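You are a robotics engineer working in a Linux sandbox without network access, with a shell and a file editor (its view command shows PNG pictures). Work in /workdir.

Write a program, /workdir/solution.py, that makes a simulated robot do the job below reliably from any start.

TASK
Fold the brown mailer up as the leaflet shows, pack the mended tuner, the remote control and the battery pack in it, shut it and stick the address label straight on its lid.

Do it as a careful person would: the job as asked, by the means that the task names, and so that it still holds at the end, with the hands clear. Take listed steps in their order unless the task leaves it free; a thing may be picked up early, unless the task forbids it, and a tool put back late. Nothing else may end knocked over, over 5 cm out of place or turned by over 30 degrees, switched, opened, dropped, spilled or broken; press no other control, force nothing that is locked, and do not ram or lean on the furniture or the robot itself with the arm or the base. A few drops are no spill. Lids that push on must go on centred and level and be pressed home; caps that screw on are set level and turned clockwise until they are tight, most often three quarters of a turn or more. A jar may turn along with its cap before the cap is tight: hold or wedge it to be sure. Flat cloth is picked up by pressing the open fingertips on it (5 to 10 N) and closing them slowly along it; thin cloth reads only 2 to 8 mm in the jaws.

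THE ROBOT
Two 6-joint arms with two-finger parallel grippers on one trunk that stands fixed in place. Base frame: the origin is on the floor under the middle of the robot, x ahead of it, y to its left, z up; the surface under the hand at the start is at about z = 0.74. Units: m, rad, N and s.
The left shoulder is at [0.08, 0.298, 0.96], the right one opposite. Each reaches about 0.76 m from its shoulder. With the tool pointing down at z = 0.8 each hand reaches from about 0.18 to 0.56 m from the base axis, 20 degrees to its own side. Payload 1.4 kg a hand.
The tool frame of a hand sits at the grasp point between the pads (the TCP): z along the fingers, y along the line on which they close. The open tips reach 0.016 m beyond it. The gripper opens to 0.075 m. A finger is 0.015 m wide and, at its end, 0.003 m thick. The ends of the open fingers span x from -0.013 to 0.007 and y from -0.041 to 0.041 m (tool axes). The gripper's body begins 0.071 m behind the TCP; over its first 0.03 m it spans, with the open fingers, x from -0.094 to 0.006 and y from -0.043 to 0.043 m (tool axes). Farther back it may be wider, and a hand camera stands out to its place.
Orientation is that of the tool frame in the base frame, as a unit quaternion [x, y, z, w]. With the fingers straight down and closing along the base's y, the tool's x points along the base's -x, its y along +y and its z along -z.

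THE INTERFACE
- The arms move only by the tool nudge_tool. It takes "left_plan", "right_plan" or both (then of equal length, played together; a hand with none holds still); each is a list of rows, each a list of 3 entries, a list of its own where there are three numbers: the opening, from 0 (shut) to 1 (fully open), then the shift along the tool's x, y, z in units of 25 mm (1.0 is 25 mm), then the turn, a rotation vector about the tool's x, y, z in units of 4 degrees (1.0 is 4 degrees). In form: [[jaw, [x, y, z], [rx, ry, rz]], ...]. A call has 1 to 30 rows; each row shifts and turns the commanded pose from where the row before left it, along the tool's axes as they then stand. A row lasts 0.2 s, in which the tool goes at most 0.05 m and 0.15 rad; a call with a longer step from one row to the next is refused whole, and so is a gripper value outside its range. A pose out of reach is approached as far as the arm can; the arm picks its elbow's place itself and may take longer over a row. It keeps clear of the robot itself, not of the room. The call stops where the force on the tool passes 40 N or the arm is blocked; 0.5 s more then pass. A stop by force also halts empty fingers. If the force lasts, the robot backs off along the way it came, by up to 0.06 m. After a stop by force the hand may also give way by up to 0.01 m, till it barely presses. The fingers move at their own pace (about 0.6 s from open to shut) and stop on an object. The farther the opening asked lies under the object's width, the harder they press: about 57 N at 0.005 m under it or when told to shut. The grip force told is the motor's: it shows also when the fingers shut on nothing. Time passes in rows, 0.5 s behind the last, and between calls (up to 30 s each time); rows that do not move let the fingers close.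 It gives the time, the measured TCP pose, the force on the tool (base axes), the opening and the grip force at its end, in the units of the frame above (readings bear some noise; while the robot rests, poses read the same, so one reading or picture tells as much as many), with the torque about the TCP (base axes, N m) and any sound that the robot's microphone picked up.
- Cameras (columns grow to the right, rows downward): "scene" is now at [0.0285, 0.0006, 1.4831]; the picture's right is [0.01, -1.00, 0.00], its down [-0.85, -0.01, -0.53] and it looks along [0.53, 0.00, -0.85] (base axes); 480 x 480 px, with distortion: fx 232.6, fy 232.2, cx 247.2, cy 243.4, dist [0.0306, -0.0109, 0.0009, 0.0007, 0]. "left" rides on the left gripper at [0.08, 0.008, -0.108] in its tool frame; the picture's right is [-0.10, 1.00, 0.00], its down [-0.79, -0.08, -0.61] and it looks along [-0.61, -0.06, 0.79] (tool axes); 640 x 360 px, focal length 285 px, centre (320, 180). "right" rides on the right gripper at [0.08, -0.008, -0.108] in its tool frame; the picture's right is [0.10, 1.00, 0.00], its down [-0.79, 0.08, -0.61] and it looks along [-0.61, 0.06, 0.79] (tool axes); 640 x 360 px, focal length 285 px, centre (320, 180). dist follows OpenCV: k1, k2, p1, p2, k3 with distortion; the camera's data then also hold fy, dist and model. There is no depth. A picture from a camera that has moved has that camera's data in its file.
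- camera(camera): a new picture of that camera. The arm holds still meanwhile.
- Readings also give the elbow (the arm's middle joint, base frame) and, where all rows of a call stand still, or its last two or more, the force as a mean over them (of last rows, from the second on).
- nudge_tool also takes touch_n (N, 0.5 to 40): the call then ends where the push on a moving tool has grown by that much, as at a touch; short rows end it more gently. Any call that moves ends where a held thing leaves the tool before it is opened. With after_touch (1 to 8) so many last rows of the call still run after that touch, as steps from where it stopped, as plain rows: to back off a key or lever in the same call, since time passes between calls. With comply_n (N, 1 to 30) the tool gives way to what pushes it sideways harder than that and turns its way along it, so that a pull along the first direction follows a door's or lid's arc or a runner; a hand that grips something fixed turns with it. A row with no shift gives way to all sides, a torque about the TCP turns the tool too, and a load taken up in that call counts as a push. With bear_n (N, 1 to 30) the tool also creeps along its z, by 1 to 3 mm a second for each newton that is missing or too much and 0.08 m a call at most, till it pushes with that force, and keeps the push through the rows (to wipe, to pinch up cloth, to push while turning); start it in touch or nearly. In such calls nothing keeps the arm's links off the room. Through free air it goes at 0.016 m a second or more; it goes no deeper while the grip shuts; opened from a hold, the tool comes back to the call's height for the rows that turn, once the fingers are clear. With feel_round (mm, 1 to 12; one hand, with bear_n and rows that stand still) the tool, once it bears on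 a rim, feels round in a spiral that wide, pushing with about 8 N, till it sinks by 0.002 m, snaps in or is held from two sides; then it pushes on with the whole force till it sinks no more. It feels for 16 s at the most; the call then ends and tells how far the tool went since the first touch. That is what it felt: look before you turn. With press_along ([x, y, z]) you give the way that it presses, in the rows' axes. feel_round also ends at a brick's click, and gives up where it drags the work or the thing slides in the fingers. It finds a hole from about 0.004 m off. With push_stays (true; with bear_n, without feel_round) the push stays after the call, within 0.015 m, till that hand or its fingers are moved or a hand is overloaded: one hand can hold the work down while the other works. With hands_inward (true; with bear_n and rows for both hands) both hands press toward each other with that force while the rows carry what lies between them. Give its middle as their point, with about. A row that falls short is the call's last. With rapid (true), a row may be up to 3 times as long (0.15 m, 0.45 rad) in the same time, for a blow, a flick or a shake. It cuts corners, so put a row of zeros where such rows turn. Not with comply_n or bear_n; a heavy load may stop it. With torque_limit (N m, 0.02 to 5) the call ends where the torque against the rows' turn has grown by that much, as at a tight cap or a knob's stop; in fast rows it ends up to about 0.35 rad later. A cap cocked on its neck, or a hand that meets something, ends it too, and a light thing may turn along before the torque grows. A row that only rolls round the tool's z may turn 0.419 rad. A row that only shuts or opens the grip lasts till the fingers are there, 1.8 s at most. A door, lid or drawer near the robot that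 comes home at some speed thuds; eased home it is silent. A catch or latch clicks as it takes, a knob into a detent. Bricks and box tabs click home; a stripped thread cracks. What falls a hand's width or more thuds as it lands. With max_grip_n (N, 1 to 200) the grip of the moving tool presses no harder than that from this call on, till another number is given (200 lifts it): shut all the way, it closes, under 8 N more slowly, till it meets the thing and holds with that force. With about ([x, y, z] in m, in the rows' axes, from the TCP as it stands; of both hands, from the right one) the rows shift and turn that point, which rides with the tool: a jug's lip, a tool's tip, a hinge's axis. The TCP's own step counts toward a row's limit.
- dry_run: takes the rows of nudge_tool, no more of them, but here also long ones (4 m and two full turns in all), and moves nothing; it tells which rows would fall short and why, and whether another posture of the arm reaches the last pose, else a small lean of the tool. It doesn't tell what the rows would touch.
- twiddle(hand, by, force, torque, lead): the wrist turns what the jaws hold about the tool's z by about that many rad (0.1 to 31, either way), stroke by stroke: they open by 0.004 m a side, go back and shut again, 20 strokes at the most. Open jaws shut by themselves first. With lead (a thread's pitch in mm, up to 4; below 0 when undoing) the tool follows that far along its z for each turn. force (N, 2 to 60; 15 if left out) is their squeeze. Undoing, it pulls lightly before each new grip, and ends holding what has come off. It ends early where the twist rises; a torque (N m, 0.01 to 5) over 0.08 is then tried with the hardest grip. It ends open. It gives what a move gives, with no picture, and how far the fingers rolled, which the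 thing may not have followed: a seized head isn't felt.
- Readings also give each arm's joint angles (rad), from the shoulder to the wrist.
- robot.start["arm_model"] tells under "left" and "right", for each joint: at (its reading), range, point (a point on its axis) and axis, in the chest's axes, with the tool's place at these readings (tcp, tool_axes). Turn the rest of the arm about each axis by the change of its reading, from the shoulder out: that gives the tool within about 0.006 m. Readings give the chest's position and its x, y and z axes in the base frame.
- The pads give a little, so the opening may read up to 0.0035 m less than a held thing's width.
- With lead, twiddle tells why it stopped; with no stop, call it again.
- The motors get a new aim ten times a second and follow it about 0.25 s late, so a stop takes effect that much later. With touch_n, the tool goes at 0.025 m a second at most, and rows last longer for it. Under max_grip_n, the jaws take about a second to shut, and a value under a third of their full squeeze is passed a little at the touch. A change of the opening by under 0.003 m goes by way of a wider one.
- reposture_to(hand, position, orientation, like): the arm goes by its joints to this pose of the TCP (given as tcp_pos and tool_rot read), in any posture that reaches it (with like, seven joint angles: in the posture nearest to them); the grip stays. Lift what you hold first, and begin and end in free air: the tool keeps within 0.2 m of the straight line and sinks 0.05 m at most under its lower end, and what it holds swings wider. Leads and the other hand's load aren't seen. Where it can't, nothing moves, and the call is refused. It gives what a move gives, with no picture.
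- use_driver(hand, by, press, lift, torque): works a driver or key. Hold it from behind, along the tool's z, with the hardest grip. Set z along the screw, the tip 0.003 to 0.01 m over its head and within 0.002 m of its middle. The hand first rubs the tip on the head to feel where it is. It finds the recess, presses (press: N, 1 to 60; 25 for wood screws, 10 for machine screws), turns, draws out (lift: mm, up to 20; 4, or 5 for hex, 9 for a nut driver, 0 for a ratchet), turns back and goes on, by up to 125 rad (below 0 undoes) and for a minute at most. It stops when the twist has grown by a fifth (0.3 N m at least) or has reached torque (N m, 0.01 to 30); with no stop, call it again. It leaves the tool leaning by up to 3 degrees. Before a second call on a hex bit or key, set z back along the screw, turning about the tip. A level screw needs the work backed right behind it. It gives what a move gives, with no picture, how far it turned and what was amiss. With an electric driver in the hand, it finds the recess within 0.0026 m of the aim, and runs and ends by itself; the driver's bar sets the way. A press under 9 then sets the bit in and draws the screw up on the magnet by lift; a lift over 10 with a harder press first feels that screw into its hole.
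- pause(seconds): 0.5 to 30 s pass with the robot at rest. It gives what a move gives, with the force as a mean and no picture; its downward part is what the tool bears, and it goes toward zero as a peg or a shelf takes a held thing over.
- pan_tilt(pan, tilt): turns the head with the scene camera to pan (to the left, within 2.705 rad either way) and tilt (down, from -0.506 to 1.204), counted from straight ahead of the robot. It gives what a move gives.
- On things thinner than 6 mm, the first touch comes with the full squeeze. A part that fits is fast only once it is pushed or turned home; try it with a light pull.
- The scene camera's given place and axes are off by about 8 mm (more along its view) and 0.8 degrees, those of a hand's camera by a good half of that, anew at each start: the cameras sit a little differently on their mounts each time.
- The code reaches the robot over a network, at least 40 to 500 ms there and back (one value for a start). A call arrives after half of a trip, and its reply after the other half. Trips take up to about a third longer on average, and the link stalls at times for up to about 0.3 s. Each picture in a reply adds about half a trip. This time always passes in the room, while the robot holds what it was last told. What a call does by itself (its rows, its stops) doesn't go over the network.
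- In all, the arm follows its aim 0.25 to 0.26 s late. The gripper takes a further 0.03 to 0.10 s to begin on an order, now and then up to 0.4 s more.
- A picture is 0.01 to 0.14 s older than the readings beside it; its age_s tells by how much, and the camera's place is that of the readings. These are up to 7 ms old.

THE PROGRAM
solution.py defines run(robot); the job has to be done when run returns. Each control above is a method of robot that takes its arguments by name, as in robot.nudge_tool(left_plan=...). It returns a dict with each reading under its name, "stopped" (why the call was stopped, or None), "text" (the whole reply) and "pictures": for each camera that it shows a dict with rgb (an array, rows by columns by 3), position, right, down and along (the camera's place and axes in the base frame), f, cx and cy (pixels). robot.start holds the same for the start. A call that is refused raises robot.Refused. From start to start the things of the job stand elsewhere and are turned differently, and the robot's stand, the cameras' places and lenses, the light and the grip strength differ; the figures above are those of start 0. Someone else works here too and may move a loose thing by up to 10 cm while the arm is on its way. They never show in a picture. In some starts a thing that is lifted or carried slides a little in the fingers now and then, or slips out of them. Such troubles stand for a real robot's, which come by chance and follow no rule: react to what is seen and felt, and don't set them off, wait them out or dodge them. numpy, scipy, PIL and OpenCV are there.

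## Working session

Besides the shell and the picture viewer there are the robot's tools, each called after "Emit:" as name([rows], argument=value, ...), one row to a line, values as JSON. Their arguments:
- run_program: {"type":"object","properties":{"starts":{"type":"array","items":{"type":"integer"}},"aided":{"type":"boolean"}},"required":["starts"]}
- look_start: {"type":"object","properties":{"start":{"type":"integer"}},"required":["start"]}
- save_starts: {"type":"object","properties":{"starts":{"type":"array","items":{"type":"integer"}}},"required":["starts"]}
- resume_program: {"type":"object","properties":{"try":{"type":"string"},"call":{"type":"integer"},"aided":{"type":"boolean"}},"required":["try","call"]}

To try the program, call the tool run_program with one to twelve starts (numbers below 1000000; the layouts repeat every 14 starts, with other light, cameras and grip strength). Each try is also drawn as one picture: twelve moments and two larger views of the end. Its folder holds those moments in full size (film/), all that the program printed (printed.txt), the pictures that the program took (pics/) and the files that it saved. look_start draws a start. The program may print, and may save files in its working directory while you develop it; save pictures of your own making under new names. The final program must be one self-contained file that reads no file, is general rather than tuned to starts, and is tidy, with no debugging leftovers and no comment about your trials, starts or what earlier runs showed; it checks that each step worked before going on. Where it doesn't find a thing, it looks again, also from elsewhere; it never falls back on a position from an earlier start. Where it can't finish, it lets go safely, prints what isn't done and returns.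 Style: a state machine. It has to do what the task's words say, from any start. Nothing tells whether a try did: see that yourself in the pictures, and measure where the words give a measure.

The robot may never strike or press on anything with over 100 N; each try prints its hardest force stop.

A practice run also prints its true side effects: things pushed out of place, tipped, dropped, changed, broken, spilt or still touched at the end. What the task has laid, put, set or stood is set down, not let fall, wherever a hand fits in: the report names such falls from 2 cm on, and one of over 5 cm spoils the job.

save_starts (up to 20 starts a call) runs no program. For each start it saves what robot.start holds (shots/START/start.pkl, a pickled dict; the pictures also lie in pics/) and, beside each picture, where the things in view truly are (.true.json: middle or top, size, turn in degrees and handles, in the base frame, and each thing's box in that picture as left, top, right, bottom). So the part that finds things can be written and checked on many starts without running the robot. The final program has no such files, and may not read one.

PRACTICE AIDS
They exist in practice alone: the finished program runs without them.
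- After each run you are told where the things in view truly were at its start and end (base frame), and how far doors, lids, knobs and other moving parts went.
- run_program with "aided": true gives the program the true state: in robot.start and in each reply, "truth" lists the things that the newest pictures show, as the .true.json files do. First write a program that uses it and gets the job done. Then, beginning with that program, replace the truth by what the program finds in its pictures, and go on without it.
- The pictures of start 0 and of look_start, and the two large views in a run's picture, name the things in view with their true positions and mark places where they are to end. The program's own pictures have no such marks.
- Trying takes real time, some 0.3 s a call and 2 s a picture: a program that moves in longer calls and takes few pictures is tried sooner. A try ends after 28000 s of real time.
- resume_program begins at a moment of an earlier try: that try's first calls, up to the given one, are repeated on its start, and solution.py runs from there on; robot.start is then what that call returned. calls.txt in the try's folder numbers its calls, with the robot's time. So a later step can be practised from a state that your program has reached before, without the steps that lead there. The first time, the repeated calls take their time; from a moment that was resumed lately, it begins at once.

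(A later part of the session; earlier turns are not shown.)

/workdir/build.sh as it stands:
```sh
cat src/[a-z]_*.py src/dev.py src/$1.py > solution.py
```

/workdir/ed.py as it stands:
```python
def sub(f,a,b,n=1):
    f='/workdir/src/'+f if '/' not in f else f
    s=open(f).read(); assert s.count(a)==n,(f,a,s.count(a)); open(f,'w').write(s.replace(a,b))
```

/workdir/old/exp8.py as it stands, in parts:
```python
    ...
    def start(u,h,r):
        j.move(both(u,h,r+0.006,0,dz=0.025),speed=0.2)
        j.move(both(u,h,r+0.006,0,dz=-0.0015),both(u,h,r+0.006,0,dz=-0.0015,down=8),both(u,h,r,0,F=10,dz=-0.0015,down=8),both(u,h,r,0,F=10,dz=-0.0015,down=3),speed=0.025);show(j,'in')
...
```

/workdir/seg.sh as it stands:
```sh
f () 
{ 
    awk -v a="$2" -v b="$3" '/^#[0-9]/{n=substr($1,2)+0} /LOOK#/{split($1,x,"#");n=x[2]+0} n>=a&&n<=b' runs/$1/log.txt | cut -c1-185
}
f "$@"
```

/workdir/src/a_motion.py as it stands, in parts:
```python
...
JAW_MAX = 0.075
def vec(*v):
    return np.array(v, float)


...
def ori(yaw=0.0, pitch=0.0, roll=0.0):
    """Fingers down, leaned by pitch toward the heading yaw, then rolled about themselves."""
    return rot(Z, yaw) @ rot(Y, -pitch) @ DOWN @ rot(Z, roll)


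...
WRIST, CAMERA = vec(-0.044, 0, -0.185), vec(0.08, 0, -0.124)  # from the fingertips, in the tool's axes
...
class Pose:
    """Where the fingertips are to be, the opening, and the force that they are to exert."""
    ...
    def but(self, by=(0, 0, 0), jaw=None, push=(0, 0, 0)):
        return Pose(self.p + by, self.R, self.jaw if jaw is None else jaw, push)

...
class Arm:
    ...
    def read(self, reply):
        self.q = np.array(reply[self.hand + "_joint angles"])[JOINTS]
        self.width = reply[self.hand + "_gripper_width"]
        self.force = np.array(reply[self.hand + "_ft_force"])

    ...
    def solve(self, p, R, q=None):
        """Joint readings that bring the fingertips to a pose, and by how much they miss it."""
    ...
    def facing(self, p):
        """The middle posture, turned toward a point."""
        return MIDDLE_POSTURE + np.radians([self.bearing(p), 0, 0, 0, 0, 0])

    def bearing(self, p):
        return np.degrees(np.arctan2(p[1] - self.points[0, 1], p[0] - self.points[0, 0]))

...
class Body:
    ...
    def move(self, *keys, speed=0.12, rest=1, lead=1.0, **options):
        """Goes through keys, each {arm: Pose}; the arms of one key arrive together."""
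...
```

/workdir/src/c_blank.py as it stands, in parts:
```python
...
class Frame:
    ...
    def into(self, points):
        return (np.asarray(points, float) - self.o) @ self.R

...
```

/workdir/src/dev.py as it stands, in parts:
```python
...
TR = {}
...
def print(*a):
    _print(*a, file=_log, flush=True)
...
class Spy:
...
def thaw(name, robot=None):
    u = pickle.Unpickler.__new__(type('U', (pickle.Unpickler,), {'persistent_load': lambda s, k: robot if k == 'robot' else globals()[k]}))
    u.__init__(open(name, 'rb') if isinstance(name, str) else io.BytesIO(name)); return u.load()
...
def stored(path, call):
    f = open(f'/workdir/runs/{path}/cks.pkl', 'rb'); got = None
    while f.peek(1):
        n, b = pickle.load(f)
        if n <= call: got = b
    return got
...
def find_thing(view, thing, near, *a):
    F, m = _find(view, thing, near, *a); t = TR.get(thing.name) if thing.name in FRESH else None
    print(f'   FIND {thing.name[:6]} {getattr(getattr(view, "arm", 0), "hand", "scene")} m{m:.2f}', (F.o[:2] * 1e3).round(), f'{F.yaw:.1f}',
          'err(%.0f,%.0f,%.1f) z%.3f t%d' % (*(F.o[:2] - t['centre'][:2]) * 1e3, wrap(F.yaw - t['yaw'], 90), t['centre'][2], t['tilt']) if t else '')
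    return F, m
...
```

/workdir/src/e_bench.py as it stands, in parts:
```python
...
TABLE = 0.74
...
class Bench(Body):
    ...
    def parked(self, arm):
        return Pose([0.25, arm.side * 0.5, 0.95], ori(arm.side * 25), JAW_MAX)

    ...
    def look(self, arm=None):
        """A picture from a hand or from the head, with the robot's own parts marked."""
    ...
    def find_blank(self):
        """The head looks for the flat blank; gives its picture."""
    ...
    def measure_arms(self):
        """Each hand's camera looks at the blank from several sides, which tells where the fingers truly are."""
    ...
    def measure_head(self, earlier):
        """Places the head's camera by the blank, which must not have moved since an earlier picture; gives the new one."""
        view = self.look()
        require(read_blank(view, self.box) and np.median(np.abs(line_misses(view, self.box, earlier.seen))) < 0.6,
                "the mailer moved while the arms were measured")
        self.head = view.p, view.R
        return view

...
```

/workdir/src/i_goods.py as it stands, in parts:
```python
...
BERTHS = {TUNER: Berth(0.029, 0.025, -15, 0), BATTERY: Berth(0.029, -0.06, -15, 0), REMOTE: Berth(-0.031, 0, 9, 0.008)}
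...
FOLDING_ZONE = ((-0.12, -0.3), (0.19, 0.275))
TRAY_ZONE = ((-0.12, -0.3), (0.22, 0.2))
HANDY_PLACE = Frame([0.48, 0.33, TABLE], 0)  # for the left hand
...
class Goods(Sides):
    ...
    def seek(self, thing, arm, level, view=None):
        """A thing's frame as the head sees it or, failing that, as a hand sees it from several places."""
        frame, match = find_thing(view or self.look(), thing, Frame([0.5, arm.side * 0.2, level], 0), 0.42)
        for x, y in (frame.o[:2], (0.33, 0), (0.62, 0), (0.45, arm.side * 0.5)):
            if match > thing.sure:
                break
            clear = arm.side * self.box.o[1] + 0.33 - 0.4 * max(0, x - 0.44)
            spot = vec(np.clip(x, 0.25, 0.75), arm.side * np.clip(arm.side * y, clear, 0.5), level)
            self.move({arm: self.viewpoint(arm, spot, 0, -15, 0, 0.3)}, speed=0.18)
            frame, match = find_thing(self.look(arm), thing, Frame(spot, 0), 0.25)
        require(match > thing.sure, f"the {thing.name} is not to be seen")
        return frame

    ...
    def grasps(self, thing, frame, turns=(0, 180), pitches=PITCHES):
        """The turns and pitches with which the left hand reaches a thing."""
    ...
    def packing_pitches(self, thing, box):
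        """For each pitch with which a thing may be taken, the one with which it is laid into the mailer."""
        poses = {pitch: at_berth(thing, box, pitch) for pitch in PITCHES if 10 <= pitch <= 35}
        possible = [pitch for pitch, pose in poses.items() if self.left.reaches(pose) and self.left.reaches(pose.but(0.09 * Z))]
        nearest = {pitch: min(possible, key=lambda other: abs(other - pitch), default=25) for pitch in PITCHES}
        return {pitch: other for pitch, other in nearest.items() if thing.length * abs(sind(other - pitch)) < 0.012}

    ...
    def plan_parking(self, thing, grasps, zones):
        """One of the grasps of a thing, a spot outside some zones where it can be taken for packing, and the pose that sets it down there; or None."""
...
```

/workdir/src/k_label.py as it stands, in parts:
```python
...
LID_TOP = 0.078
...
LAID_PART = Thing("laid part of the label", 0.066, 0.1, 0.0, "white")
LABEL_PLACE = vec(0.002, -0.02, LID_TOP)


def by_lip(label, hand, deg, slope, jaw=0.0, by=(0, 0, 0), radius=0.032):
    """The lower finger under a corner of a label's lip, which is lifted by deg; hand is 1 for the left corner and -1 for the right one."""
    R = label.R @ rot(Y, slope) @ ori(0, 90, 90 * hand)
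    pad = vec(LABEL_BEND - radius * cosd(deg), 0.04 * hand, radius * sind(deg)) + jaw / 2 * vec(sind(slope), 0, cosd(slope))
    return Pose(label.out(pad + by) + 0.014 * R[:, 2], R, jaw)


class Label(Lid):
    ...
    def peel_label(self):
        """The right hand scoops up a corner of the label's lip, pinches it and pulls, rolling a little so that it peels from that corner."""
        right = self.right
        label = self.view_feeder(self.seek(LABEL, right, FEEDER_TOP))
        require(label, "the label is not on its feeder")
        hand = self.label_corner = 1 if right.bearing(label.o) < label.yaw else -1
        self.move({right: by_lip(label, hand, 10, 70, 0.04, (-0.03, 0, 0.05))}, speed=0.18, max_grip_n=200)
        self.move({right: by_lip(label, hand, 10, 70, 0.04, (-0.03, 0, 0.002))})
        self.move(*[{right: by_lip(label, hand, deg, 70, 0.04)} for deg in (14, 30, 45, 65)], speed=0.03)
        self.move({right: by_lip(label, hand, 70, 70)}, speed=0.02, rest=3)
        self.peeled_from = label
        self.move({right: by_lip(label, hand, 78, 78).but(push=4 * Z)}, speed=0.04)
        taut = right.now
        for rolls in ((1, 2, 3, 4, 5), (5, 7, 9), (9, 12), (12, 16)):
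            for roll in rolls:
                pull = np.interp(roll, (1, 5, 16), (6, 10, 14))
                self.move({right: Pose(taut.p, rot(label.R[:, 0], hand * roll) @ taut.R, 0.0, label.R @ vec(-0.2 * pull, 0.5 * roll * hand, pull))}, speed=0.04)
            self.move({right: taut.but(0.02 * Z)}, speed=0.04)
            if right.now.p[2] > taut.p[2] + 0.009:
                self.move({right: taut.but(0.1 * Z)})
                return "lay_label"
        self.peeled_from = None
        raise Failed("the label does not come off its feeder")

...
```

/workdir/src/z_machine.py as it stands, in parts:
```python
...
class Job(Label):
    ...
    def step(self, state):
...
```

View /workdir/runs/102_start51/film.png

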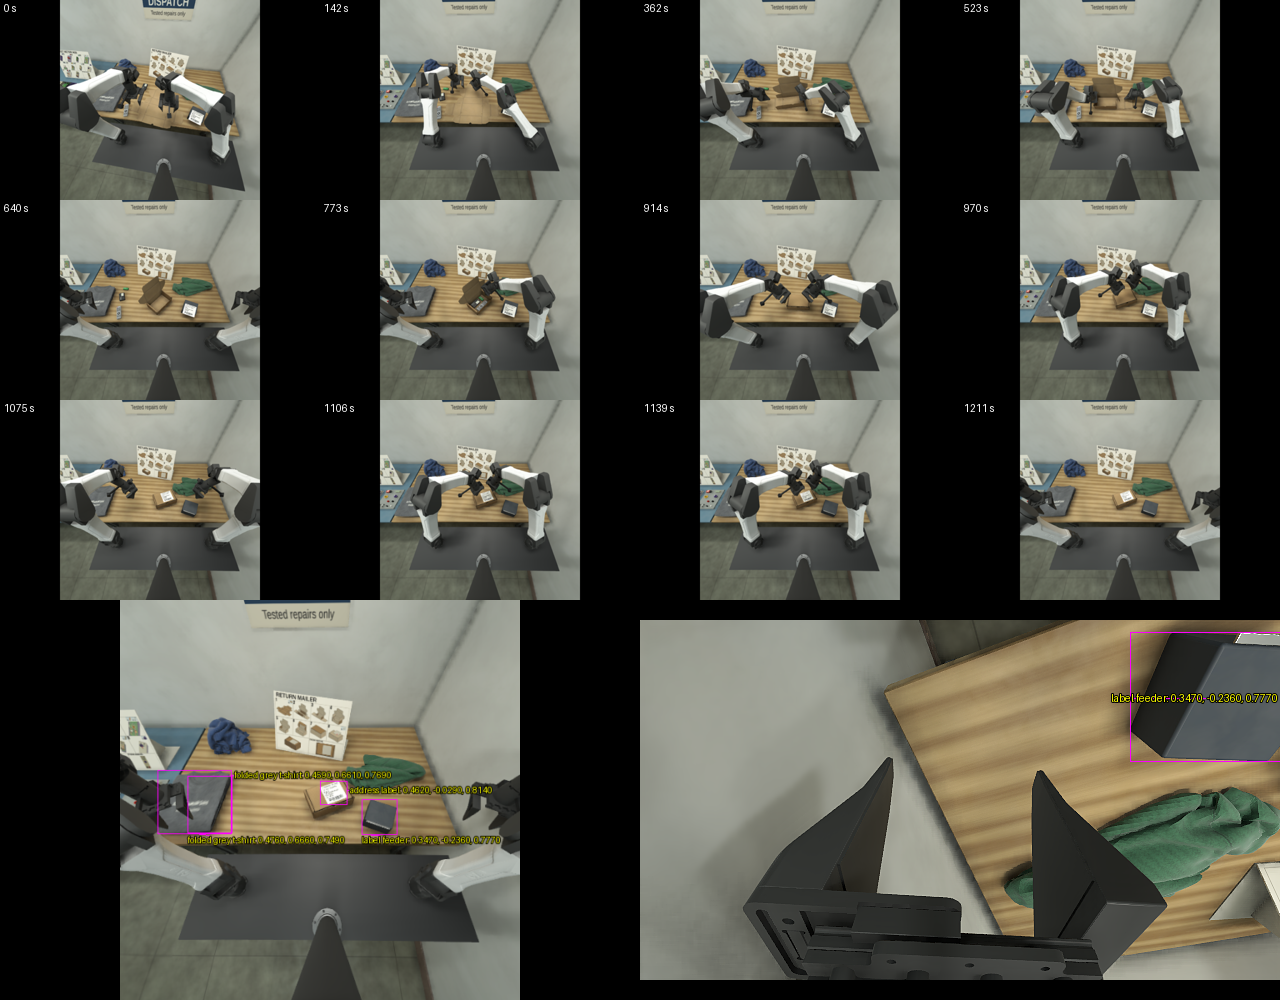

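```bash
cd /workdir; python3 - <<'E'
from ed import sub
sub('e_bench.py',"Pose([0.25, arm.side * 0.5, 0.95], ori(arm.side * 25), JAW_MAX)","Pose([0.28, arm.side * 0.42, 1.0], ori(arm.side * 20, 12), JAW_MAX)")
sub('i_goods.py',"(0.45, arm.side * 0.5)):","(0.45, arm.side * 0.45)):")
sub('i_goods.py',"np.clip(arm.side * y, clear, 0.5)","np.clip(arm.side * y, clear, 0.45)")
sub('k_label.py','''        hand = self.label_corner = 1 if right.bearing(label.o) < label.yaw else -1
        self.move({right: by_lip(label, hand, 10, 70, 0.04, (-0.03, 0, 0.05))}, speed=0.18, max_grip_n=200)
        self.move({right: by_lip(label, hand, 10, 70, 0.04, (-0.03, 0, 0.002))})
        self.move(*[{right: by_lip(label, hand, deg, 70, 0.04)} for deg in (14, 30, 45, 65)], speed=0.03)
        self.move({right: by_lip(label, hand, 70, 70)}, speed=0.02, rest=3)
        self.peeled_from = label
        self.move({right: by_lip(label, hand, 78, 78).but(push=4 * Z)}, speed=0.04)
''','''        farther = 1 if label.yaw < 0 else -1
        pinch = by_lip(label, farther, 70, 70)
        hand = self.label_corner = farther if right.solve(pinch.p, pinch.R, right.facing(pinch.p))[1] < 0.001 else -farther
        slope = np.interp(by_lip(label, hand, 0, 90).p[0], (0.22, 0.25), (82, 70))  # steeper beside the beam
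        self.move({right: by_lip(label, hand, 10, slope, 0.04, (-0.01, 0, 0.05))}, speed=0.18, max_grip_n=200)
        self.move(*[{right: by_lip(label, hand, 10, slope, 0.04, (-0.014, 0, z))} for z in (0.025, 0.002)], speed=0.05)
        self.move(*[{right: by_lip(label, hand, deg, slope, 0.04)} for deg in (14, 30, 45, 65)], speed=0.03)
        self.move({right: by_lip(label, hand, slope, slope)}, speed=0.02, rest=3)
        self.peeled_from = label
        self.move({right: by_lip(label, hand, 78, 78).but(push=4 * Z)}, speed=0.04)
''')
E
bash build.sh exp60
cat > /tmp/q.py <<'E'
import sys,glob; sys.path.insert(0,'/workdir')
from lib import *
for d in sorted(glob.glob('/workdir/runs/10[12]_*')):
    L=open(d+'/log.txt').read(); m=re.search(r'## pack call (\d+)',L)
    if not m: continue
    s=''
    for n in re.findall(r'#(\d+) pick_up\+8',L[m.start():]):
        j=thaw(stored(d.split('/')[-1],int(n)))[0]; P=j.left.goal
        pts=j.box.into(P.p+np.array([0*X,WRIST,CAMERA])@P.R.T)[:,:2]
        if (pts<(0.27,0.27)).all(1).any(): s+=f' #{n} '+' '.join('(%.0f,%.0f)'%tuple(p*100) for p in pts)
    print(d[-2:],s)
a=j.right; P=j.parked(a); print(np.degrees(a.solve(P.p,P.R,a.facing(P.p))[0]),P.p+P.R@WRIST,P.p+P.R@CAMERA)
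E
python3 /tmp/q.py
```

```text
43  #495 (37,5) (30,6) (24,8) #510 (18,11) (16,13) (11,21) #579 (19,11) (17,13) (13,21)
44  #410 (35,16) (33,17) (25,22) #446 (36,9) (32,10) (24,12) #470 (24,25) (23,27) (15,33)
45  #415 (27,20) (25,22) (18,28) #439 (36,13) (34,14) (25,17)
46  #467 (29,23) (27,25) (19,30)
47 
49  #477 (25,24) (23,26) (16,32)
50  #456 (35,16) (33,17) (26,23) #505 (23,26) (21,27) (14,34)
51  #397 (35,21) (33,22) (25,27)
52 
53  #427 (28,20) (26,22) (19,28) #469 (26,22) (25,24) (18,31)
55  #426 (6,34) (4,33) (-3,26) #451 (20,6) (19,8) (14,16)
[-29.5673  -6.7009 101.1362  72.8991  87.4479  -6.784 ] [ 0.2843 -0.4216  1.1901] [ 0.1822 -0.3844  1.1047]
```

```bash
cd /workdir; python3 - <<'E'
from ed import sub
sub('i_goods.py',"TRAY_ZONE = ((-0.12, -0.3), (0.22, 0.2))","TRAY_ZONE = ((-0.12, -0.3), (0.26, 0.21))")
E
bash build.sh exp60
cat > /tmp/q.py <<'E'
import sys,glob; sys.path.insert(0,'/workdir')
from lib import *
for d in sorted(glob.glob('/workdir/runs/10[12]_*')):
    L=open(d+'/log.txt').read(); m=re.search(r'## pack call (\d+)',L)
    if not m: continue
    for mm in re.finditer(r'PLAN .*',L[m.start():]):
        n=int(re.findall(r'\n#(\d+) ',L[:m.start()+mm.start()])[-1])
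        j=thaw(stored(d.split('/')[-1],n+3))[0]; th=next(iter(j.goods)); j.goods={k:v for k,v in j.goods.items()}
        g=list(j.grasps(th,j.goods[th],(0,180,90,270))); r=j.plan_parking(th,g,[(j.box,TRAY_ZONE)])
        print(d[-2:],mm[0],'NOW',r and (r[0],r[1].o[:2],round(r[1].yaw),any(j.grasps(th,r[1],pitches=list(j.packing_pitches(th,j.box))))))
E
python3 /tmp/q.py
cat > src/exp71.py <<'E'
def run(robot):
    j=Job(Spy(robot));L,R=j.left,j.right
    v=j.find_blank()
    for t in BERTHS: find_thing(v,t,Frame([0.5,0.2,TABLE],0),0.42)
    j.both=(R,);j.measure_arms();j.both=(L,R);j.measure_head(v)
    if j.step('peel_label')!='lay_label': return
    j.look(R);a,b=TR['address label'],TR['label feeder']
    print('RESULT',j.label_corner,a['centre'],a['tilt'],b['centre'],b['tilt'])
    print('CHECK',j.step('release'),j.step('check_feeder'))
E
bash build.sh exp71
```

```text
PLAN battery pack [0.69 0.23] -65 (90, 35) -> [0.57 0.26] -4 1s
43 PLAN battery pack [0.69 0.23] -65 (90, 35) -> [0.5  0.16] -18 1s NOW ((90, 35), array([0.57, 0.26]), -4, True)
PLAN battery pack [0.23 0.27] -5 (90, 20) -> [0.5  0.33] 4 1s
55 PLAN battery pack [0.23 0.27] -5 (90, 20) -> [0.5  0.15] -19 1s NOW ((90, 20), array([0.5 , 0.33]), 4, True)
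```

Emit:
run_program(starts=[13,8,7,10,9,27], aided=true)

```text
start 13: the program ran to its end; ended at 84 s after 52 calls; force stops 0; side effects: parcel label is still touched; picture: runs/104_start13/film.png
truly, at the start (base frame, m): brown mailer middle [0.338, 0.011, 0.741], turned -94.0 degrees; mended tuner middle [0.51, 0.327, 0.749], turned 35.0 degrees; brown mailer inside top [0.342, 0.011, 0.743], turned -94.0 degrees; remote control middle [0.3, 0.352, 0.748], turned -86.0 degrees; battery pack middle [0.236, 0.275, 0.748], turned -97.0 degrees; address label middle [0.253, -0.364, 0.815], turned -113.0 degrees; brown mailer left inner wall middle [0.354, 0.229, 0.742], turned to 0.0 degrees (shut 90.0, open 0.0); brown mailer left wall top middle [0.351, 0.19, 0.742], turned to 0.0 degrees (shut 90.0, open 0.0); brown mailer left outer wall middle [0.348, 0.15, 0.741], turned to 0.0 degrees (shut 90.0, open 0.0); brown mailer left front ear middle [0.249, 0.147, 0.741], turned to 0.0 degrees (shut 90.0, open 0.0); brown mailer left back ear middle [0.447, 0.132, 0.741], turned to 0.0 degrees (shut 90.0, open 0.0); brown mailer front wall middle [0.238, 0.018, 0.741], turned to 0.0 degrees (shut 90.0, open 0.0); brown mailer right front ear middle [0.23, -0.11, 0.741], turned to 0.0 degrees (shut 90.0, open 0.0); brown mailer right outer wall middle [0.328, -0.129, 0.741], turned to 0.0 degrees (shut 90.0, open 0.0); brown mailer right wall top middle [0.325, -0.169, 0.742], turned to 0.0 degrees (shut 90.0, open 0.0); brown mailer back wall middle [0.439, 0.003, 0.741], turned to -0.0 degrees (shut 90.0, open 0.0)
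truly, at the end (base frame, m): brown mailer middle [0.338, 0.011, 0.741], turned -94.0 degrees; mended tuner middle [0.51, 0.327, 0.749], turned 35.0 degrees; brown mailer inside top [0.342, 0.011, 0.743], turned -94.0 degrees; remote control middle [0.3, 0.352, 0.748], turned -86.0 degrees; battery pack middle [0.236, 0.275, 0.748], turned -97.0 degrees; address label middle [0.325, -0.436, 0.974], turned -20.0 degrees; label feeder middle [0.283, -0.377, 0.777], turned -113.0 degrees; folded grey t-shirt middle [0.409, 0.561, 0.769], turned -89.0 degrees; folded grey t-shirt middle [0.426, 0.566, 0.749], turned -91.0 degrees; brown mailer left inner wall middle [0.354, 0.229, 0.742], turned to 0.0 degrees (shut 90.0, open 0.0); brown mailer right inner wall middle [0.322, -0.208, 0.742], turned to 0.0 degrees (shut 90.0, open 0.0); brown mailer left wall top middle [0.351, 0.19, 0.742], turned to 0.0 degrees (shut 90.0, open 0.0); brown mailer right wall top middle [0.325, -0.169, 0.742], turned to 0.0 degrees (shut 90.0, open 0.0); brown mailer left front ear middle [0.249, 0.147, 0.741], turned to 0.0 degrees (shut 90.0, open 0.0); brown mailer left outer wall middle [0.348, 0.15, 0.741], turned to 0.0 degrees (shut 90.0, open 0.0); green t-shirt middle [0.578, -0.406, 0.763], its own corners (two of the hem, then the upper outer ends) [[0.646, -0.347, 0.746], [0.562, -0.427, 0.742], [0.535, -0.241, 0.741], [0.7, -0.314, 0.742]], the middle of its top edge [0.594, -0.271, 0.748], 21% lying open
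truly, parts that move: brown mailer left inner wall turns from 90 (shut) to 0 (open) degrees: 0 at the start, 0 to 0 on the way, 0 at the end; brown mailer left wall top turns from 90 (shut) to 0 (open) degrees: 0 at the start, 0 to 0 on the way, 0 at the end; brown mailer left outer wall turns from 90 (shut) to 0 (open) degrees: 0 at the start, 0 to 0 on the way, 0 at the end; brown mailer left front ear turns from 90 (shut) to 0 (open) degrees: 0 at the start, 0 to 0 on the way, 0 at the end; brown mailer left back ear turns from 90 (shut) to 0 (open) degrees: 0 at the start, 0 to 0 on the way, 0 at the end; brown mailer front wall turns from 90 (shut) to 0 (open) degrees: 0 at the start, 0 to 0 on the way, 0 at the end; brown mailer right front ear turns from 90 (shut) to 0 (open) degrees: 0 at the start, 0 to 0 on the way, 0 at the end; brown mailer right outer wall turns from 90 (shut) to 0 (open) degrees: 0 at the start, 0 to 0 on the way, 0 at the end

start 8: the program ran to its end; ended at 99 s after 51 calls; force stops 0; side effects: parcel label is still touched; picture: runs/104_start8/film.png
truly, at the start (base frame, m): brown mailer middle [0.266, -0.03, 0.741], turned -121.0 degrees; mended tuner middle [0.439, 0.241, 0.749], turned -176.0 degrees; brown mailer inside top [0.269, -0.032, 0.743], turned -121.0 degrees; remote control middle [0.244, 0.238, 0.748], turned -72.0 degrees; battery pack middle [0.496, 0.154, 0.748], turned 26.0 degrees; address label middle [0.265, -0.473, 0.815], turned -90.0 degrees; brown mailer left wall top middle [0.358, 0.124, 0.741], turned to 0.0 degrees (shut 90.0, open 0.0); brown mailer left front ear middle [0.247, 0.131, 0.741], turned to -0.0 degrees (shut 90.0, open 0.0); brown mailer left outer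 wall middle [0.337, 0.09, 0.741], turned to -0.0 degrees (shut 90.0, open 0.0); brown mailer left inner wall middle [0.378, 0.158, 0.741], turned to 0.0 degrees (shut 90.0, open 0.0); brown mailer left back ear middle [0.417, 0.03, 0.741], turned to 0.0 degrees (shut 90.0, open 0.0); brown mailer front wall middle [0.18, 0.021, 0.741], turned to 0.0 degrees (shut 90.0, open 0.0); brown mailer back wall middle [0.352, -0.082, 0.741], turned to -0.0 degrees (shut 90.0, open 0.0); brown mailer right outer wall middle [0.194, -0.15, 0.741], turned to -0.0 degrees (shut 90.0, open 0.0); brown mailer right back ear middle [0.285, -0.192, 0.741], turned to 0.0 degrees (shut 90.0, open 0.0); brown mailer lid middle [0.437, -0.132, 0.741], turned to -0.0 degrees (shut 90.0, open 0.0)
truly, at the end (base frame, m): brown mailer middle [0.266, -0.03, 0.741], turned -121.0 degrees; mended tuner middle [0.439, 0.241, 0.749], turned -176.0 degrees; brown mailer inside top [0.269, -0.032, 0.743], turned -121.0 degrees; remote control middle [0.244, 0.238, 0.748], turned -72.0 degrees; battery pack middle [0.496, 0.154, 0.748], turned 26.0 degrees; address label middle [0.322, -0.434, 0.968], turned -20.0 degrees; label feeder middle [0.298, -0.473, 0.777], turned -90.0 degrees; folded grey t-shirt middle [0.359, 0.461, 0.769], turned -89.0 degrees; folded grey t-shirt middle [0.376, 0.466, 0.749], turned -91.0 degrees; brown mailer right lid wing middle [0.376, -0.235, 0.741], turned to 0.0 degrees (shut 90.0, open 0.0); brown mailer right back ear middle [0.285, -0.192, 0.741], turned to 0.0 degrees (shut 90.0, open 0.0); brown mailer right inner wall middle [0.153, -0.218, 0.741], turned to 0.0 degrees (shut 90.0, open 0.0); brown mailer right wall top middle [0.174, -0.185, 0.741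], turned to 0.0 degrees (shut 90.0, open 0.0); green t-shirt middle [0.528, -0.506, 0.763], its own corners (two of the hem, then the upper outer ends) [[0.596, -0.447, 0.746], [0.512, -0.527, 0.742], [0.485, -0.341, 0.741], [0.65, -0.414, 0.742]], the middle of its top edge [0.544, -0.371, 0.748], 21% lying open; brown mailer right outer wall middle [0.194, -0.15, 0.741], turned to -0.0 degrees (shut 90.0, open 0.0); black socket collar middle [0.34, 0.705, 0.753], turned -90.0 degrees
truly, parts that move: brown mailer left wall top turns from 90 (shut) to 0 (open) degrees: 0 at the start, 0 to 0 on the way, 0 at the end; brown mailer left front ear turns from 90 (shut) to 0 (open) degrees: -0 at the start, -0 to -0 on the way, -0 at the end; brown mailer left outer wall turns from 90 (shut) to 0 (open) degrees: -0 at the start, -0 to -0 on the way, -0 at the end; brown mailer left inner wall turns from 90 (shut) to 0 (open) degrees: 0 at the start, 0 to 0 on the way, 0 at the end; brown mailer left back ear turns from 90 (shut) to 0 (open) degrees: 0 at the start, 0 to 0 on the way, 0 at the end; brown mailer front wall turns from 90 (shut) to 0 (open) degrees: 0 at the start, 0 to 0 on the way, 0 at the end; brown mailer back wall turns from 90 (shut) to 0 (open) degrees: -0 at the start, -0 to -0 on the way, -0 at the end; brown mailer right outer wall turns from 90 (shut) to 0 (open) degrees: -0 at the start, -0 to -0 on the way, -0 at the end

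start 7: the program ran to its end; ended at 103 s after 51 calls; force stops 0; side effects: parcel label is still touched; picture: runs/104_start7/film.png
truly, at the start (base frame, m): brown mailer middle [0.339, -0.079, 0.741], turned -87.0 degrees; mended tuner middle [0.462, 0.175, 0.749], turned 24.0 degrees; brown mailer inside top [0.343, -0.079, 0.743], turned -87.0 degrees; remote control middle [0.224, 0.223, 0.748], turned -91.0 degrees; battery pack middle [0.563, 0.225, 0.748], turned -43.0 degrees; address label middle [0.284, -0.462, 0.815], turned -100.0 degrees; brown mailer front wall middle [0.238, -0.084, 0.741], turned to 0.0 degrees (shut 90.0, open 0.0); brown mailer right outer wall middle [0.345, -0.219, 0.741], turned to -0.0 degrees (shut 90.0, open 0.0); brown mailer right front ear middle [0.245, -0.212, 0.741], turned to -0.0 degrees (shut 90.0, open 0.0); brown mailer right wall top middle [0.347, -0.259, 0.741], turned to 0.0 degrees (shut 90.0, open 0.0); brown mailer left front ear middle [0.234, 0.045, 0.741], turned to -0.0 degrees (shut 90.0, open 0.0); brown mailer back wall middle [0.439, -0.074, 0.741], turned to 0.0 degrees (shut 90.0, open 0.0); brown mailer left wall top middle [0.33, 0.101, 0.741], turned to 0.0 degrees (shut 90.0, open 0.0); brown mailer right back ear middle [0.444, -0.203, 0.741], turned to 0.0 degrees (shut 90.0, open 0.0); brown mailer left outer wall middle [0.332, 0.061, 0.741], turned to 0.0 degrees (shut 90.0, open 0.0); brown mailer left inner wall middle [0.329, 0.14, 0.741], turned to 0.0 degrees (shut 90.0, open 0.0)
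truly, at the end (base frame, m): brown mailer middle [0.339, -0.079, 0.741], turned -87.0 degrees; mended tuner middle [0.462, 0.175, 0.749], turned 24.0 degrees; brown mailer inside top [0.343, -0.079, 0.743], turned -87.0 degrees; remote control middle [0.224, 0.223, 0.748], turned -91.0 degrees; battery pack middle [0.563, 0.225, 0.748], turned -43.0 degrees; address label middle [0.325, -0.439, 0.974], turned -19.0 degrees; label feeder middle [0.317, -0.468, 0.777], turned -100.0 degrees; folded grey t-shirt middle [0.358, 0.461, 0.769], turned -89.0 degrees; folded grey t-shirt middle [0.375, 0.466, 0.749], turned -91.0 degrees; brown mailer right inner wall middle [0.349, -0.298, 0.741], turned to 0.0 degrees (shut 90.0, open 0.0); brown mailer right wall top middle [0.347, -0.259, 0.741], turned to 0.0 degrees (shut 90.0, open 0.0); brown mailer right front ear middle [0.245, -0.212, 0.741], turned to -0.0 degrees (shut 90.0, open 0.0); brown mailer right outer wall middle [0.345, -0.219, 0.741], turned to -0.0 degrees (shut 90.0, open 0.0); green t-shirt middle [0.528, -0.506, 0.763], its own corners (two of the hem, then the upper outer ends) [[0.596, -0.446, 0.746], [0.512, -0.527, 0.742], [0.485, -0.341, 0.741], [0.65, -0.414, 0.742]], the middle of its top edge [0.544, -0.371, 0.748], 21% lying open; brown mailer left inner wall middle [0.329, 0.14, 0.741], turned to 0.0 degrees (shut 90.0, open 0.0); brown mailer right back ear middle [0.444, -0.203, 0.741], turned to 0.0 degrees (shut 90.0, open 0.0)
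truly, parts that move: brown mailer front wall turns from 90 (shut) to 0 (open) degrees: 0 at the start, 0 to 0 on the way, 0 at the end; brown mailer right outer wall turns from 90 (shut) to 0 (open) degrees: -0 at the start, -0 to -0 on the way, -0 at the end; brown mailer right front ear turns from 90 (shut) to 0 (open) degrees: -0 at the start, -0 to -0 on the way, -0 at the end; brown mailer right wall top turns from 90 (shut) to 0 (open) degrees: 0 at the start, 0 to 0 on the way, 0 at the end; brown mailer left front ear turns from 90 (shut) to 0 (open) degrees: -0 at the start, -0 to -0 on the way, -0 at the end; brown mailer back wall turns from 90 (shut) to 0 (open) degrees: 0 at the start, 0 to 0 on the way, 0 at the end; brown mailer left wall top turns from 90 (shut) to 0 (open) degrees: 0 at the start, 0 to 0 on the way, 0 at the end; brown mailer right back ear turns from 90 (shut) to 0 (open) degrees: 0 at the start, 0 to 0 on the way, 0 at the end

start 10: the program ran to its end; ended at 103 s after 51 calls; force stops 0; side effects: parcel label is still touched; picture: runs/104_start10/film.png
truly, at the start (base frame, m): brown mailer middle [0.368, 0.023, 0.741], turned -72.0 degrees; mended tuner middle [0.511, 0.296, 0.749], turned -34.0 degrees; brown mailer inside top [0.372, 0.024, 0.743], turned -72.0 degrees; remote control middle [0.314, 0.327, 0.748], turned 59.0 degrees; battery pack middle [0.631, 0.276, 0.748], turned -116.0 degrees; address label middle [0.297, -0.359, 0.815], turned -102.0 degrees; brown mailer right front ear middle [0.314, -0.13, 0.741], turned to -0.0 degrees (shut 90.0, open 0.0); brown mailer front wall middle [0.273, -0.008, 0.741], turned to 0.0 degrees (shut 90.0, open 0.0); folded grey t-shirt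 middle [0.409, 0.561, 0.769], turned -89.0 degrees; brown mailer right outer wall middle [0.412, -0.11, 0.741], turned to -0.0 degrees (shut 90.0, open 0.0); brown mailer right wall top middle [0.424, -0.148, 0.741], turned to 0.0 degrees (shut 90.0, open 0.0); folded grey t-shirt middle [0.426, 0.566, 0.749], turned -91.0 degrees; brown mailer left front ear middle [0.234, 0.115, 0.741], turned to -0.0 degrees (shut 90.0, open 0.0); brown mailer right inner wall middle [0.436, -0.186, 0.741], turned to 0.0 degrees (shut 90.0, open 0.0); brown mailer right back ear middle [0.503, -0.069, 0.741], turned to 0.0 degrees (shut 90.0, open 0.0); brown mailer back wall middle [0.464, 0.054, 0.741], turned to -0.0 degrees (shut 90.0, open 0.0)
truly, at the end (base frame, m): brown mailer middle [0.368, 0.023, 0.741], turned -72.0 degrees; mended tuner middle [0.511, 0.296, 0.749], turned -34.0 degrees; brown mailer inside top [0.372, 0.024, 0.743], turned -72.0 degrees; remote control middle [0.314, 0.327, 0.748], turned 59.0 degrees; battery pack middle [0.631, 0.276, 0.748], turned -116.0 degrees; address label middle [0.327, -0.437, 0.972], turned -20.0 degrees; label feeder middle [0.329, -0.366, 0.777], turned -102.0 degrees; folded grey t-shirt middle [0.409, 0.561, 0.769], turned -89.0 degrees; brown mailer left inner wall middle [0.301, 0.231, 0.741], turned to 0.0 degrees (shut 90.0, open 0.0); folded grey t-shirt middle [0.426, 0.566, 0.749], turned -91.0 degrees; brown mailer left wall top middle [0.313, 0.194, 0.741], turned to 0.0 degrees (shut 90.0, open 0.0); brown mailer left outer wall middle [0.325, 0.156, 0.741], turned to 0.0 degrees (shut 90.0, open 0.0); brown mailer left back ear middle [0.423, 0.176, 0.741], turned to 0.0 degrees (shut 90.0, open 0.0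); green t-shirt middle [0.578, -0.406, 0.763], its own corners (two of the hem, then the upper outer ends) [[0.646, -0.347, 0.746], [0.562, -0.427, 0.742], [0.535, -0.241, 0.741], [0.7, -0.314, 0.742]], the middle of its top edge [0.594, -0.271, 0.748], 21% lying open; brown mailer right inner wall middle [0.436, -0.186, 0.741], turned to 0.0 degrees (shut 90.0, open 0.0); brown mailer right front ear middle [0.314, -0.13, 0.741], turned to -0.0 degrees (shut 90.0, open 0.0)
truly, parts that move: brown mailer right front ear turns from 90 (shut) to 0 (open) degrees: -0 at the start, -0 to -0 on the way, -0 at the end; brown mailer front wall turns from 90 (shut) to 0 (open) degrees: 0 at the start, 0 to 0 on the way, 0 at the end; brown mailer right outer wall turns from 90 (shut) to 0 (open) degrees: -0 at the start, -0 to -0 on the way, -0 at the end; brown mailer right wall top turns from 90 (shut) to 0 (open) degrees: 0 at the start, 0 to 0 on the way, 0 at the end; brown mailer left front ear turns from 90 (shut) to 0 (open) degrees: -0 at the start, -0 to -0 on the way, -0 at the end; brown mailer right inner wall turns from 90 (shut) to 0 (open) degrees: 0 at the start, 0 to 0 on the way, 0 at the end; brown mailer right back ear turns from 90 (shut) to 0 (open) degrees: 0 at the start, 0 to 0 on the way, 0 at the end; brown mailer back wall turns from 90 (shut) to 0 (open) degrees: -0 at the start, -0 to -0 on the way, -0 at the end

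start 9: the program ran to its end; ended at 88 s after 51 calls; force stops 0; side effects: parcel label is still touched; picture: runs/104_start9/film.png
truly, at the start (base frame, m): brown mailer middle [0.355, 0.123, 0.741], turned -97.0 degrees; mended tuner middle [0.639, 0.32, 0.749], turned -2.0 degrees; brown mailer inside top [0.359, 0.123, 0.743], turned -97.0 degrees; remote control middle [0.324, 0.42, 0.748], turned -74.0 degrees; battery pack middle [0.601, 0.416, 0.748], turned -97.0 degrees; address label middle [0.317, -0.223, 0.815], turned -112.0 degrees; brown mailer right front ear middle [0.24, 0.008, 0.741], turned to -0.0 degrees (shut 90.0, open 0.0); brown mailer right outer wall middle [0.337, -0.016, 0.741], turned to 0.0 degrees (shut 90.0, open 0.0); brown mailer left inner wall middle [0.383, 0.341, 0.741], turned to 0.0 degrees (shut 90.0, open 0.0); brown mailer right wall top middle [0.332, -0.055, 0.741], turned to 0.0 degrees (shut 90.0, open 0.0); brown mailer left wall top middle [0.378, 0.302, 0.741], turned to 0.0 degrees (shut 90.0, open 0.0); brown mailer right inner wall middle [0.327, -0.094, 0.741], turned to 0.0 degrees (shut 90.0, open 0.0); brown mailer left front ear middle [0.273, 0.264, 0.741], turned to -0.0 degrees (shut 90.0, open 0.0); brown mailer left outer wall middle [0.373, 0.262, 0.741], turned to -0.0 degrees (shut 90.0, open 0.0); brown mailer front wall middle [0.255, 0.136, 0.741], turned to 0.0 degrees (shut 90.0, open 0.0); brown mailer right back ear middle [0.437, -0.017, 0.741], turned to 0.0 degrees (shut 90.0, open 0.0)
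truly, at the end (base frame, m): brown mailer middle [0.355, 0.123, 0.741], turned -97.0 degrees; mended tuner middle [0.639, 0.32, 0.749], turned -2.0 degrees; brown mailer inside top [0.359, 0.123, 0.743], turned -97.0 degrees; remote control middle [0.324, 0.42, 0.748], turned -74.0 degrees; battery pack middle [0.601, 0.416, 0.748], turned -97.0 degrees; address label middle [0.327, -0.438, 0.977], turned 160.0 degrees; label feeder middle [0.347, -0.236, 0.777], turned -112.0 degrees; brown mailer left inner wall middle [0.383, 0.341, 0.741], turned to 0.0 degrees (shut 90.0, open 0.0); brown mailer left front ear middle [0.273, 0.264, 0.741], turned to -0.0 degrees (shut 90.0, open 0.0); brown mailer left wall top middle [0.378, 0.302, 0.741], turned to 0.0 degrees (shut 90.0, open 0.0); brown mailer left outer wall middle [0.373, 0.262, 0.741], turned to -0.0 degrees (shut 90.0, open 0.0); brown mailer left back ear middle [0.47, 0.238, 0.741], turned to 0.0 degrees (shut 90.0, open 0.0); folded grey t-shirt middle [0.459, 0.661, 0.769], turned -89.0 degrees; brown mailer front wall middle [0.255, 0.136, 0.741], turned to 0.0 degrees (shut 90.0, open 0.0); folded grey t-shirt middle [0.476, 0.666, 0.749], turned -91.0 degrees; brown mailer right inner wall middle [0.327, -0.094, 0.741], turned to 0.0 degrees (shut 90.0, open 0.0)
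truly, parts that move: brown mailer right front ear turns from 90 (shut) to 0 (open) degrees: -0 at the start, -0 to -0 on the way, -0 at the end; brown mailer right outer wall turns from 90 (shut) to 0 (open) degrees: 0 at the start, 0 to 0 on the way, 0 at the end; brown mailer left inner wall turns from 90 (shut) to 0 (open) degrees: 0 at the start, 0 to 0 on the way, 0 at the end; brown mailer right wall top turns from 90 (shut) to 0 (open) degrees: 0 at the start, 0 to 0 on the way, 0 at the end; brown mailer left wall top turns from 90 (shut) to 0 (open) degrees: 0 at the start, 0 to 0 on the way, 0 at the end; brown mailer right inner wall turns from 90 (shut) to 0 (open) degrees: 0 at the start, 0 to 0 on the way, 0 at the end; brown mailer left front ear turns from 90 (shut) to 0 (open) degrees: -0 at the start, -0 to -0 on the way, -0 at the end; brown mailer left outer wall turns from 90 (shut) to 0 (open) degrees: -0 at the start, -0 to -0 on the way, -0 at the end

start 27: the program ran to its end; ended at 86 s after 52 calls; force stops 0; side effects: none; picture: runs/104_start27/film.png
truly, at the start (base frame, m): brown mailer middle [0.338, 0.011, 0.741], turned -94.0 degrees; mended tuner middle [0.51, 0.327, 0.749], turned 35.0 degrees; brown mailer inside top [0.342, 0.011, 0.743], turned -94.0 degrees; remote control middle [0.3, 0.352, 0.748], turned -86.0 degrees; battery pack middle [0.236, 0.275, 0.748], turned -97.0 degrees; address label middle [0.253, -0.364, 0.815], turned -113.0 degrees; brown mailer left inner wall middle [0.354, 0.229, 0.742], turned to 0.0 degrees (shut 90.0, open 0.0); brown mailer left wall top middle [0.351, 0.19, 0.742], turned to 0.0 degrees (shut 90.0, open 0.0); brown mailer front wall middle [0.238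, 0.018, 0.741], turned to 0.0 degrees (shut 90.0, open 0.0); brown mailer left outer wall middle [0.348, 0.151, 0.741], turned to 0.0 degrees (shut 90.0, open 0.0); brown mailer right front ear middle [0.23, -0.11, 0.741], turned to 0.0 degrees (shut 90.0, open 0.0); brown mailer left front ear middle [0.249, 0.147, 0.741], turned to 0.0 degrees (shut 90.0, open 0.0); brown mailer right outer wall middle [0.328, -0.129, 0.741], turned to 0.0 degrees (shut 90.0, open 0.0); brown mailer left back ear middle [0.446, 0.132, 0.741], turned to 0.0 degrees (shut 90.0, open 0.0); brown mailer right wall top middle [0.325, -0.168, 0.742], turned to 0.0 degrees (shut 90.0, open 0.0); brown mailer back wall middle [0.439, 0.004, 0.741], turned to -0.0 degrees (shut 90.0, open 0.0)
truly, at the end (base frame, m): brown mailer middle [0.338, 0.011, 0.741], turned -94.0 degrees; mended tuner middle [0.51, 0.327, 0.749], turned 35.0 degrees; brown mailer inside top [0.342, 0.011, 0.743], turned -94.0 degrees; remote control middle [0.3, 0.352, 0.748], turned -86.0 degrees; battery pack middle [0.236, 0.275, 0.748], turned -97.0 degrees; address label middle [0.253, -0.364, 0.815], turned -113.0 degrees; label feeder middle [0.283, -0.377, 0.777], turned -113.0 degrees; folded grey t-shirt middle [0.408, 0.561, 0.769], turned -89.0 degrees; folded grey t-shirt middle [0.425, 0.566, 0.749], turned -91.0 degrees; brown mailer left inner wall middle [0.354, 0.229, 0.742], turned to 0.0 degrees (shut 90.0, open 0.0); brown mailer right inner wall middle [0.322, -0.208, 0.742], turned to 0.0 degrees (shut 90.0, open 0.0); brown mailer left wall top middle [0.351, 0.19, 0.742], turned to 0.0 degrees (shut 90.0, open 0.0); brown mailer right wall top middle [0.325, -0.168, 0.742], turned to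 0.0 degrees (shut 90.0, open 0.0); brown mailer left front ear middle [0.249, 0.147, 0.741], turned to 0.0 degrees (shut 90.0, open 0.0); green t-shirt middle [0.578, -0.406, 0.763], its own corners (two of the hem, then the upper outer ends) [[0.646, -0.346, 0.746], [0.562, -0.427, 0.742], [0.535, -0.241, 0.741], [0.7, -0.314, 0.742]], the middle of its top edge [0.594, -0.27, 0.748], 21% lying open; brown mailer left outer wall middle [0.348, 0.151, 0.741], turned to 0.0 degrees (shut 90.0, open 0.0)
truly, parts that move: brown mailer left inner wall turns from 90 (shut) to 0 (open) degrees: 0 at the start, 0 to 0 on the way, 0 at the end; brown mailer left wall top turns from 90 (shut) to 0 (open) degrees: 0 at the start, 0 to 0 on the way, 0 at the end; brown mailer front wall turns from 90 (shut) to 0 (open) degrees: 0 at the start, 0 to 0 on the way, 0 at the end; brown mailer left outer wall turns from 90 (shut) to 0 (open) degrees: 0 at the start, 0 to 0 on the way, 0 at the end; brown mailer right front ear turns from 90 (shut) to 0 (open) degrees: 0 at the start, 0 to 0 on the way, 0 at the end; brown mailer left front ear turns from 90 (shut) to 0 (open) degrees: 0 at the start, 0 to 0 on the way, 0 at the end; brown mailer right outer wall turns from 90 (shut) to 0 (open) degrees: 0 at the start, 0 to 0 on the way, 0 at the end; brown mailer left back ear turns from 90 (shut) to 0 (open) degrees: 0 at the start, 0 to 0 on the way, 0 at the end
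```

```bash
cd /workdir; for r in runs/104_*; do echo == $r; grep -h '!!\|FIND addr\|RESULT\|CHECK\|peel_label+2[01]\|^[a-z_]*:' $r/log.txt | cut -c1-170; done
```

```text
== runs/104_start10
   FIND addres scene m1.80 [ 298. -359.] -11.5 err(1,0,0.5) z0.815 t0
   FIND addres right m1.64 [ 294. -358.] -11.5 err(-3,1,0.5) z0.815 t0
#41 peel_label+20: (368,23)y18  | re(-1,0,0)F(-1,-1,-2)
RESULT 1 [0.28, -0.355, 0.901] 81 [0.329, -0.366, 0.777] 0
   FIND addres scene m0.04 [ 282. -360.] -46.5 err(-45,77,-26.5) z0.972 t89
CHECK check_feeder lay_label
== runs/104_start13
   FIND addres scene m1.82 [ 253. -362.] -23.5 err(-0,2,-0.5) z0.815 t0
   FIND addres right m1.61 [ 250. -362.] -23.5 err(-3,2,-0.5) z0.815 t0
   !! right hand out of reach, approached as far as the arm can: row 7 (row 7: the arm would meet the robot's body; short by 0.006 m and 0.017 rad)
#42 peel_label+20: (338,11)y-4  | re(-1,0,0)F(0,-1,-2)
RESULT 1 [0.235, -0.356, 0.9] 81 [0.283, -0.377, 0.777] 0
   !! miss right 9 [-21 -38 118  82  89  95]
   FIND addres scene m0.04 [ 237. -353.] 1.5 err(-88,83,21.5) z0.974 t89
CHECK check_feeder lay_label
== runs/104_start27
   FIND addres scene m1.80 [ 251. -363.] -23.5 err(-2,1,-0.5) z0.815 t0
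   FIND addres right m1.75 [ 250. -363.] -23.5 err(-3,1,-0.5) z0.815 t0
   !! right hand out of reach, approached as far as the arm can: row 7 (row 7: the arm would meet the robot's body; short by 0.005 m and 0.017 rad)
#42 peel_label+20: (338,11)y-4  | re(-2,0,-1)F(0,-2,-2)
RESULT 1 [0.253, -0.364, 0.815] 0 [0.283, -0.377, 0.777] 0
   !! miss right 6 [-20 -37 116  82  89  95]
   FIND addres scene m1.81 [ 251. -363.] -23.5 err(-2,1,-0.5) z0.815 t0
CHECK check_feeder peel_label
== runs/104_start7
   FIND addres scene m1.75 [ 282. -459.] -10.0 err(-2,3,0.0) z0.815 t0
   FIND addres right m1.74 [ 280. -457.] -10.0 err(-4,5,0.0) z0.815 t0
#41 peel_label+20: (339,-79)y3  | re(0,1,0)F(-1,-1,-2)
RESULT 1 [0.267, -0.457, 0.899] 81 [0.317, -0.468, 0.777] 0
   FIND addres scene m0.00 [ 267. -471.] -45.0 err(-58,-32,-26.0) z0.974 t89
CHECK check_feeder lay_label
== runs/104_start8
   FIND addres scene m1.61 [ 262. -475.] -90.0 err(-3,-2,0.0) z0.815 t0
   FIND addres right m1.68 [ 265. -475.] -90.0 err(0,-2,0.0) z0.815 t0
#41 peel_label+20: (266,-30)y-31  | re(-8,2,-2)F(2,-3,0)
RESULT 1 [0.248, -0.472, 0.898] 81 [0.298, -0.473, 0.777] 0
   FIND addres scene m0.04 [ 223. -506.] -15.0 err(-99,-72,5.0) z0.968 t89
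CHECK check_feeder lay_label
== runs/104_start9
   FIND addres scene m1.63 [ 318. -222.] -21.5 err(1,1,0.5) z0.815 t0
   FIND addres right m1.83 [ 314. -225.] -21.5 err(-3,-2,0.5) z0.815 t0
#41 peel_label+20: (355,123)y-7  | re(-5,-4,-2)F(2,3,1)
RESULT -1 [0.299, -0.217, 0.9] 81 [0.347, -0.236, 0.777] 0
   FIND addres scene m0.13 [ 297. -218.] -55.0 err(-30,220,-35.0) z0.977 t90
CHECK check_feeder lay_label
```

```bash
cd /workdir; bash seg.sh 104_start27 32 42; bash seg.sh 104_start13 32 42; ls runs/104_start27/film runs/104_start27/pics | tail -32 | tr '\n' ' '
```

```text
#33 peel_label+10: (338,11)y-4  | re(5,-1,2)F(0,-1,0)
#34 peel_label+11: (338,11)y-4  | re(-2,1,-1)F(-2,1,-1)
#35 peel_label+12: (338,11)y-4  | re(-2,0,-1)F(3,-2,0)
#36 peel_label+14: (338,11)y-4  | re(12,-1,7)F(2,0,2)
#37 peel_label+19: (338,11)y-4  | re(13,4,10)F(0,2,-1)
#38 peel_label+19: (338,11)y-4  | re(14,7,13)F(2,2,0)
#39 peel_label+19: (338,11)y-4  | re(15,10,13)F(1,2,2)
#40 peel_label+19: (338,11)y-4  | re(17,11,16)F(1,1,1)
#41 peel_label+19: (338,11)y-4  | re(18,14,18)F(0,1,1)
#42 peel_label+20: (338,11)y-4  | re(-2,0,-1)F(0,-2,-2)
#33 peel_label+10: (338,11)y-4  | re(3,-2,-2)F(-1,-1,0)
#34 peel_label+11: (338,11)y-4  | re(-9,4,-3)F(-2,1,-1)
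#35 peel_label+12: (338,11)y-4  | re(2,0,-1)F(2,-2,0)
#36 peel_label+14: (338,11)y-4  | re(3,1,0)F(3,-3,-4)
#37 peel_label+19: (338,11)y-4  | re(-1,1,0)F(0,0,0)
#38 peel_label+19: (338,11)y-4  | re(-1,1,1)F(0,0,-2)
#39 peel_label+19: (338,11)y-4  | re(0,1,2)F(-1,-1,0)
#40 peel_label+19: (338,11)y-4  | re(0,1,3)F(-2,-2,1)
#41 peel_label+19: (338,11)y-4  | re(0,1,4)F(-3,-2,1)
#42 peel_label+20: (338,11)y-4  | re(-1,0,0)F(0,-1,-2)
 runs/104_start27/pics: 000_left.json 000_left.png 000_right.json 000_right.png 000_scene.json 000_scene.png 005_scene.json 005_scene.png 009_right.json 009_right.png 013_right.json 013_right.png 017_right.json 017_right.png 021_right.json 021_right.png 025_right.json 025_right.png 028_right.json 028_right.png 033_scene.json 033_scene.png 034_scene.json 034_scene.png 037_right.json 037_right.png 056_right.json 056_right.png 065_scene.json 065_scene.png 
```

```bash
cd /workdir; python3 - <<'E'
from ed import sub
sub('k_label.py',"for z in (0.025, 0.002)], speed=0.05)","for z in (0.025, 0.005)], speed=0.05)")
sub('k_label.py',"        self.move(*[{right: by_lip(label, hand, deg, slope, 0.04)} for deg in (14, 30, 45, 65)], speed=0.03)",
"        self.move(*[{right: by_lip(label, hand, deg, slope, 0.04, radius=radius)} for deg, radius in SCOOP], speed=0.03)")
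sub('k_label.py',"LABEL_PLACE = vec(0.002, -0.02, LID_TOP)\n","LABEL_PLACE = vec(0.002, -0.02, LID_TOP)\nSCOOP = ((18, 0.027), (30, 0.027), (45, 0.029), (65, 0.032))  # the lip's angle, and the finger's distance from the bend\n")
E
bash build.sh exp60; cp -r src old/src_105; timeout 500 python3 mock.py 6 2>&1 | tail -8 | cut -c1-200
```

```text
#303 lay_label+10 <- hands 1 f- f+ 13/16
#304 lay_label+11 <- hands 1 f- plate 1/19
#308 hold_down+2 <- hands 11 plate f+ 3/4
#309 hold_down+3 <- hand-arm:-8; hands 11 plate f+ 1/3
#310 lay_label+23 <- hand-arm:-27; hands 1 plate f+ 3/5
#311 lay_label+24 <- hand-arm:-10; hands 3 plate f+ 1/6
#312 lay_label+25 <- hand-arm:-28; hands 9 plate f+ 1/3
#313 let_up+1 <- hand-arm:-27; hands 11 plate f+ 3/5
```

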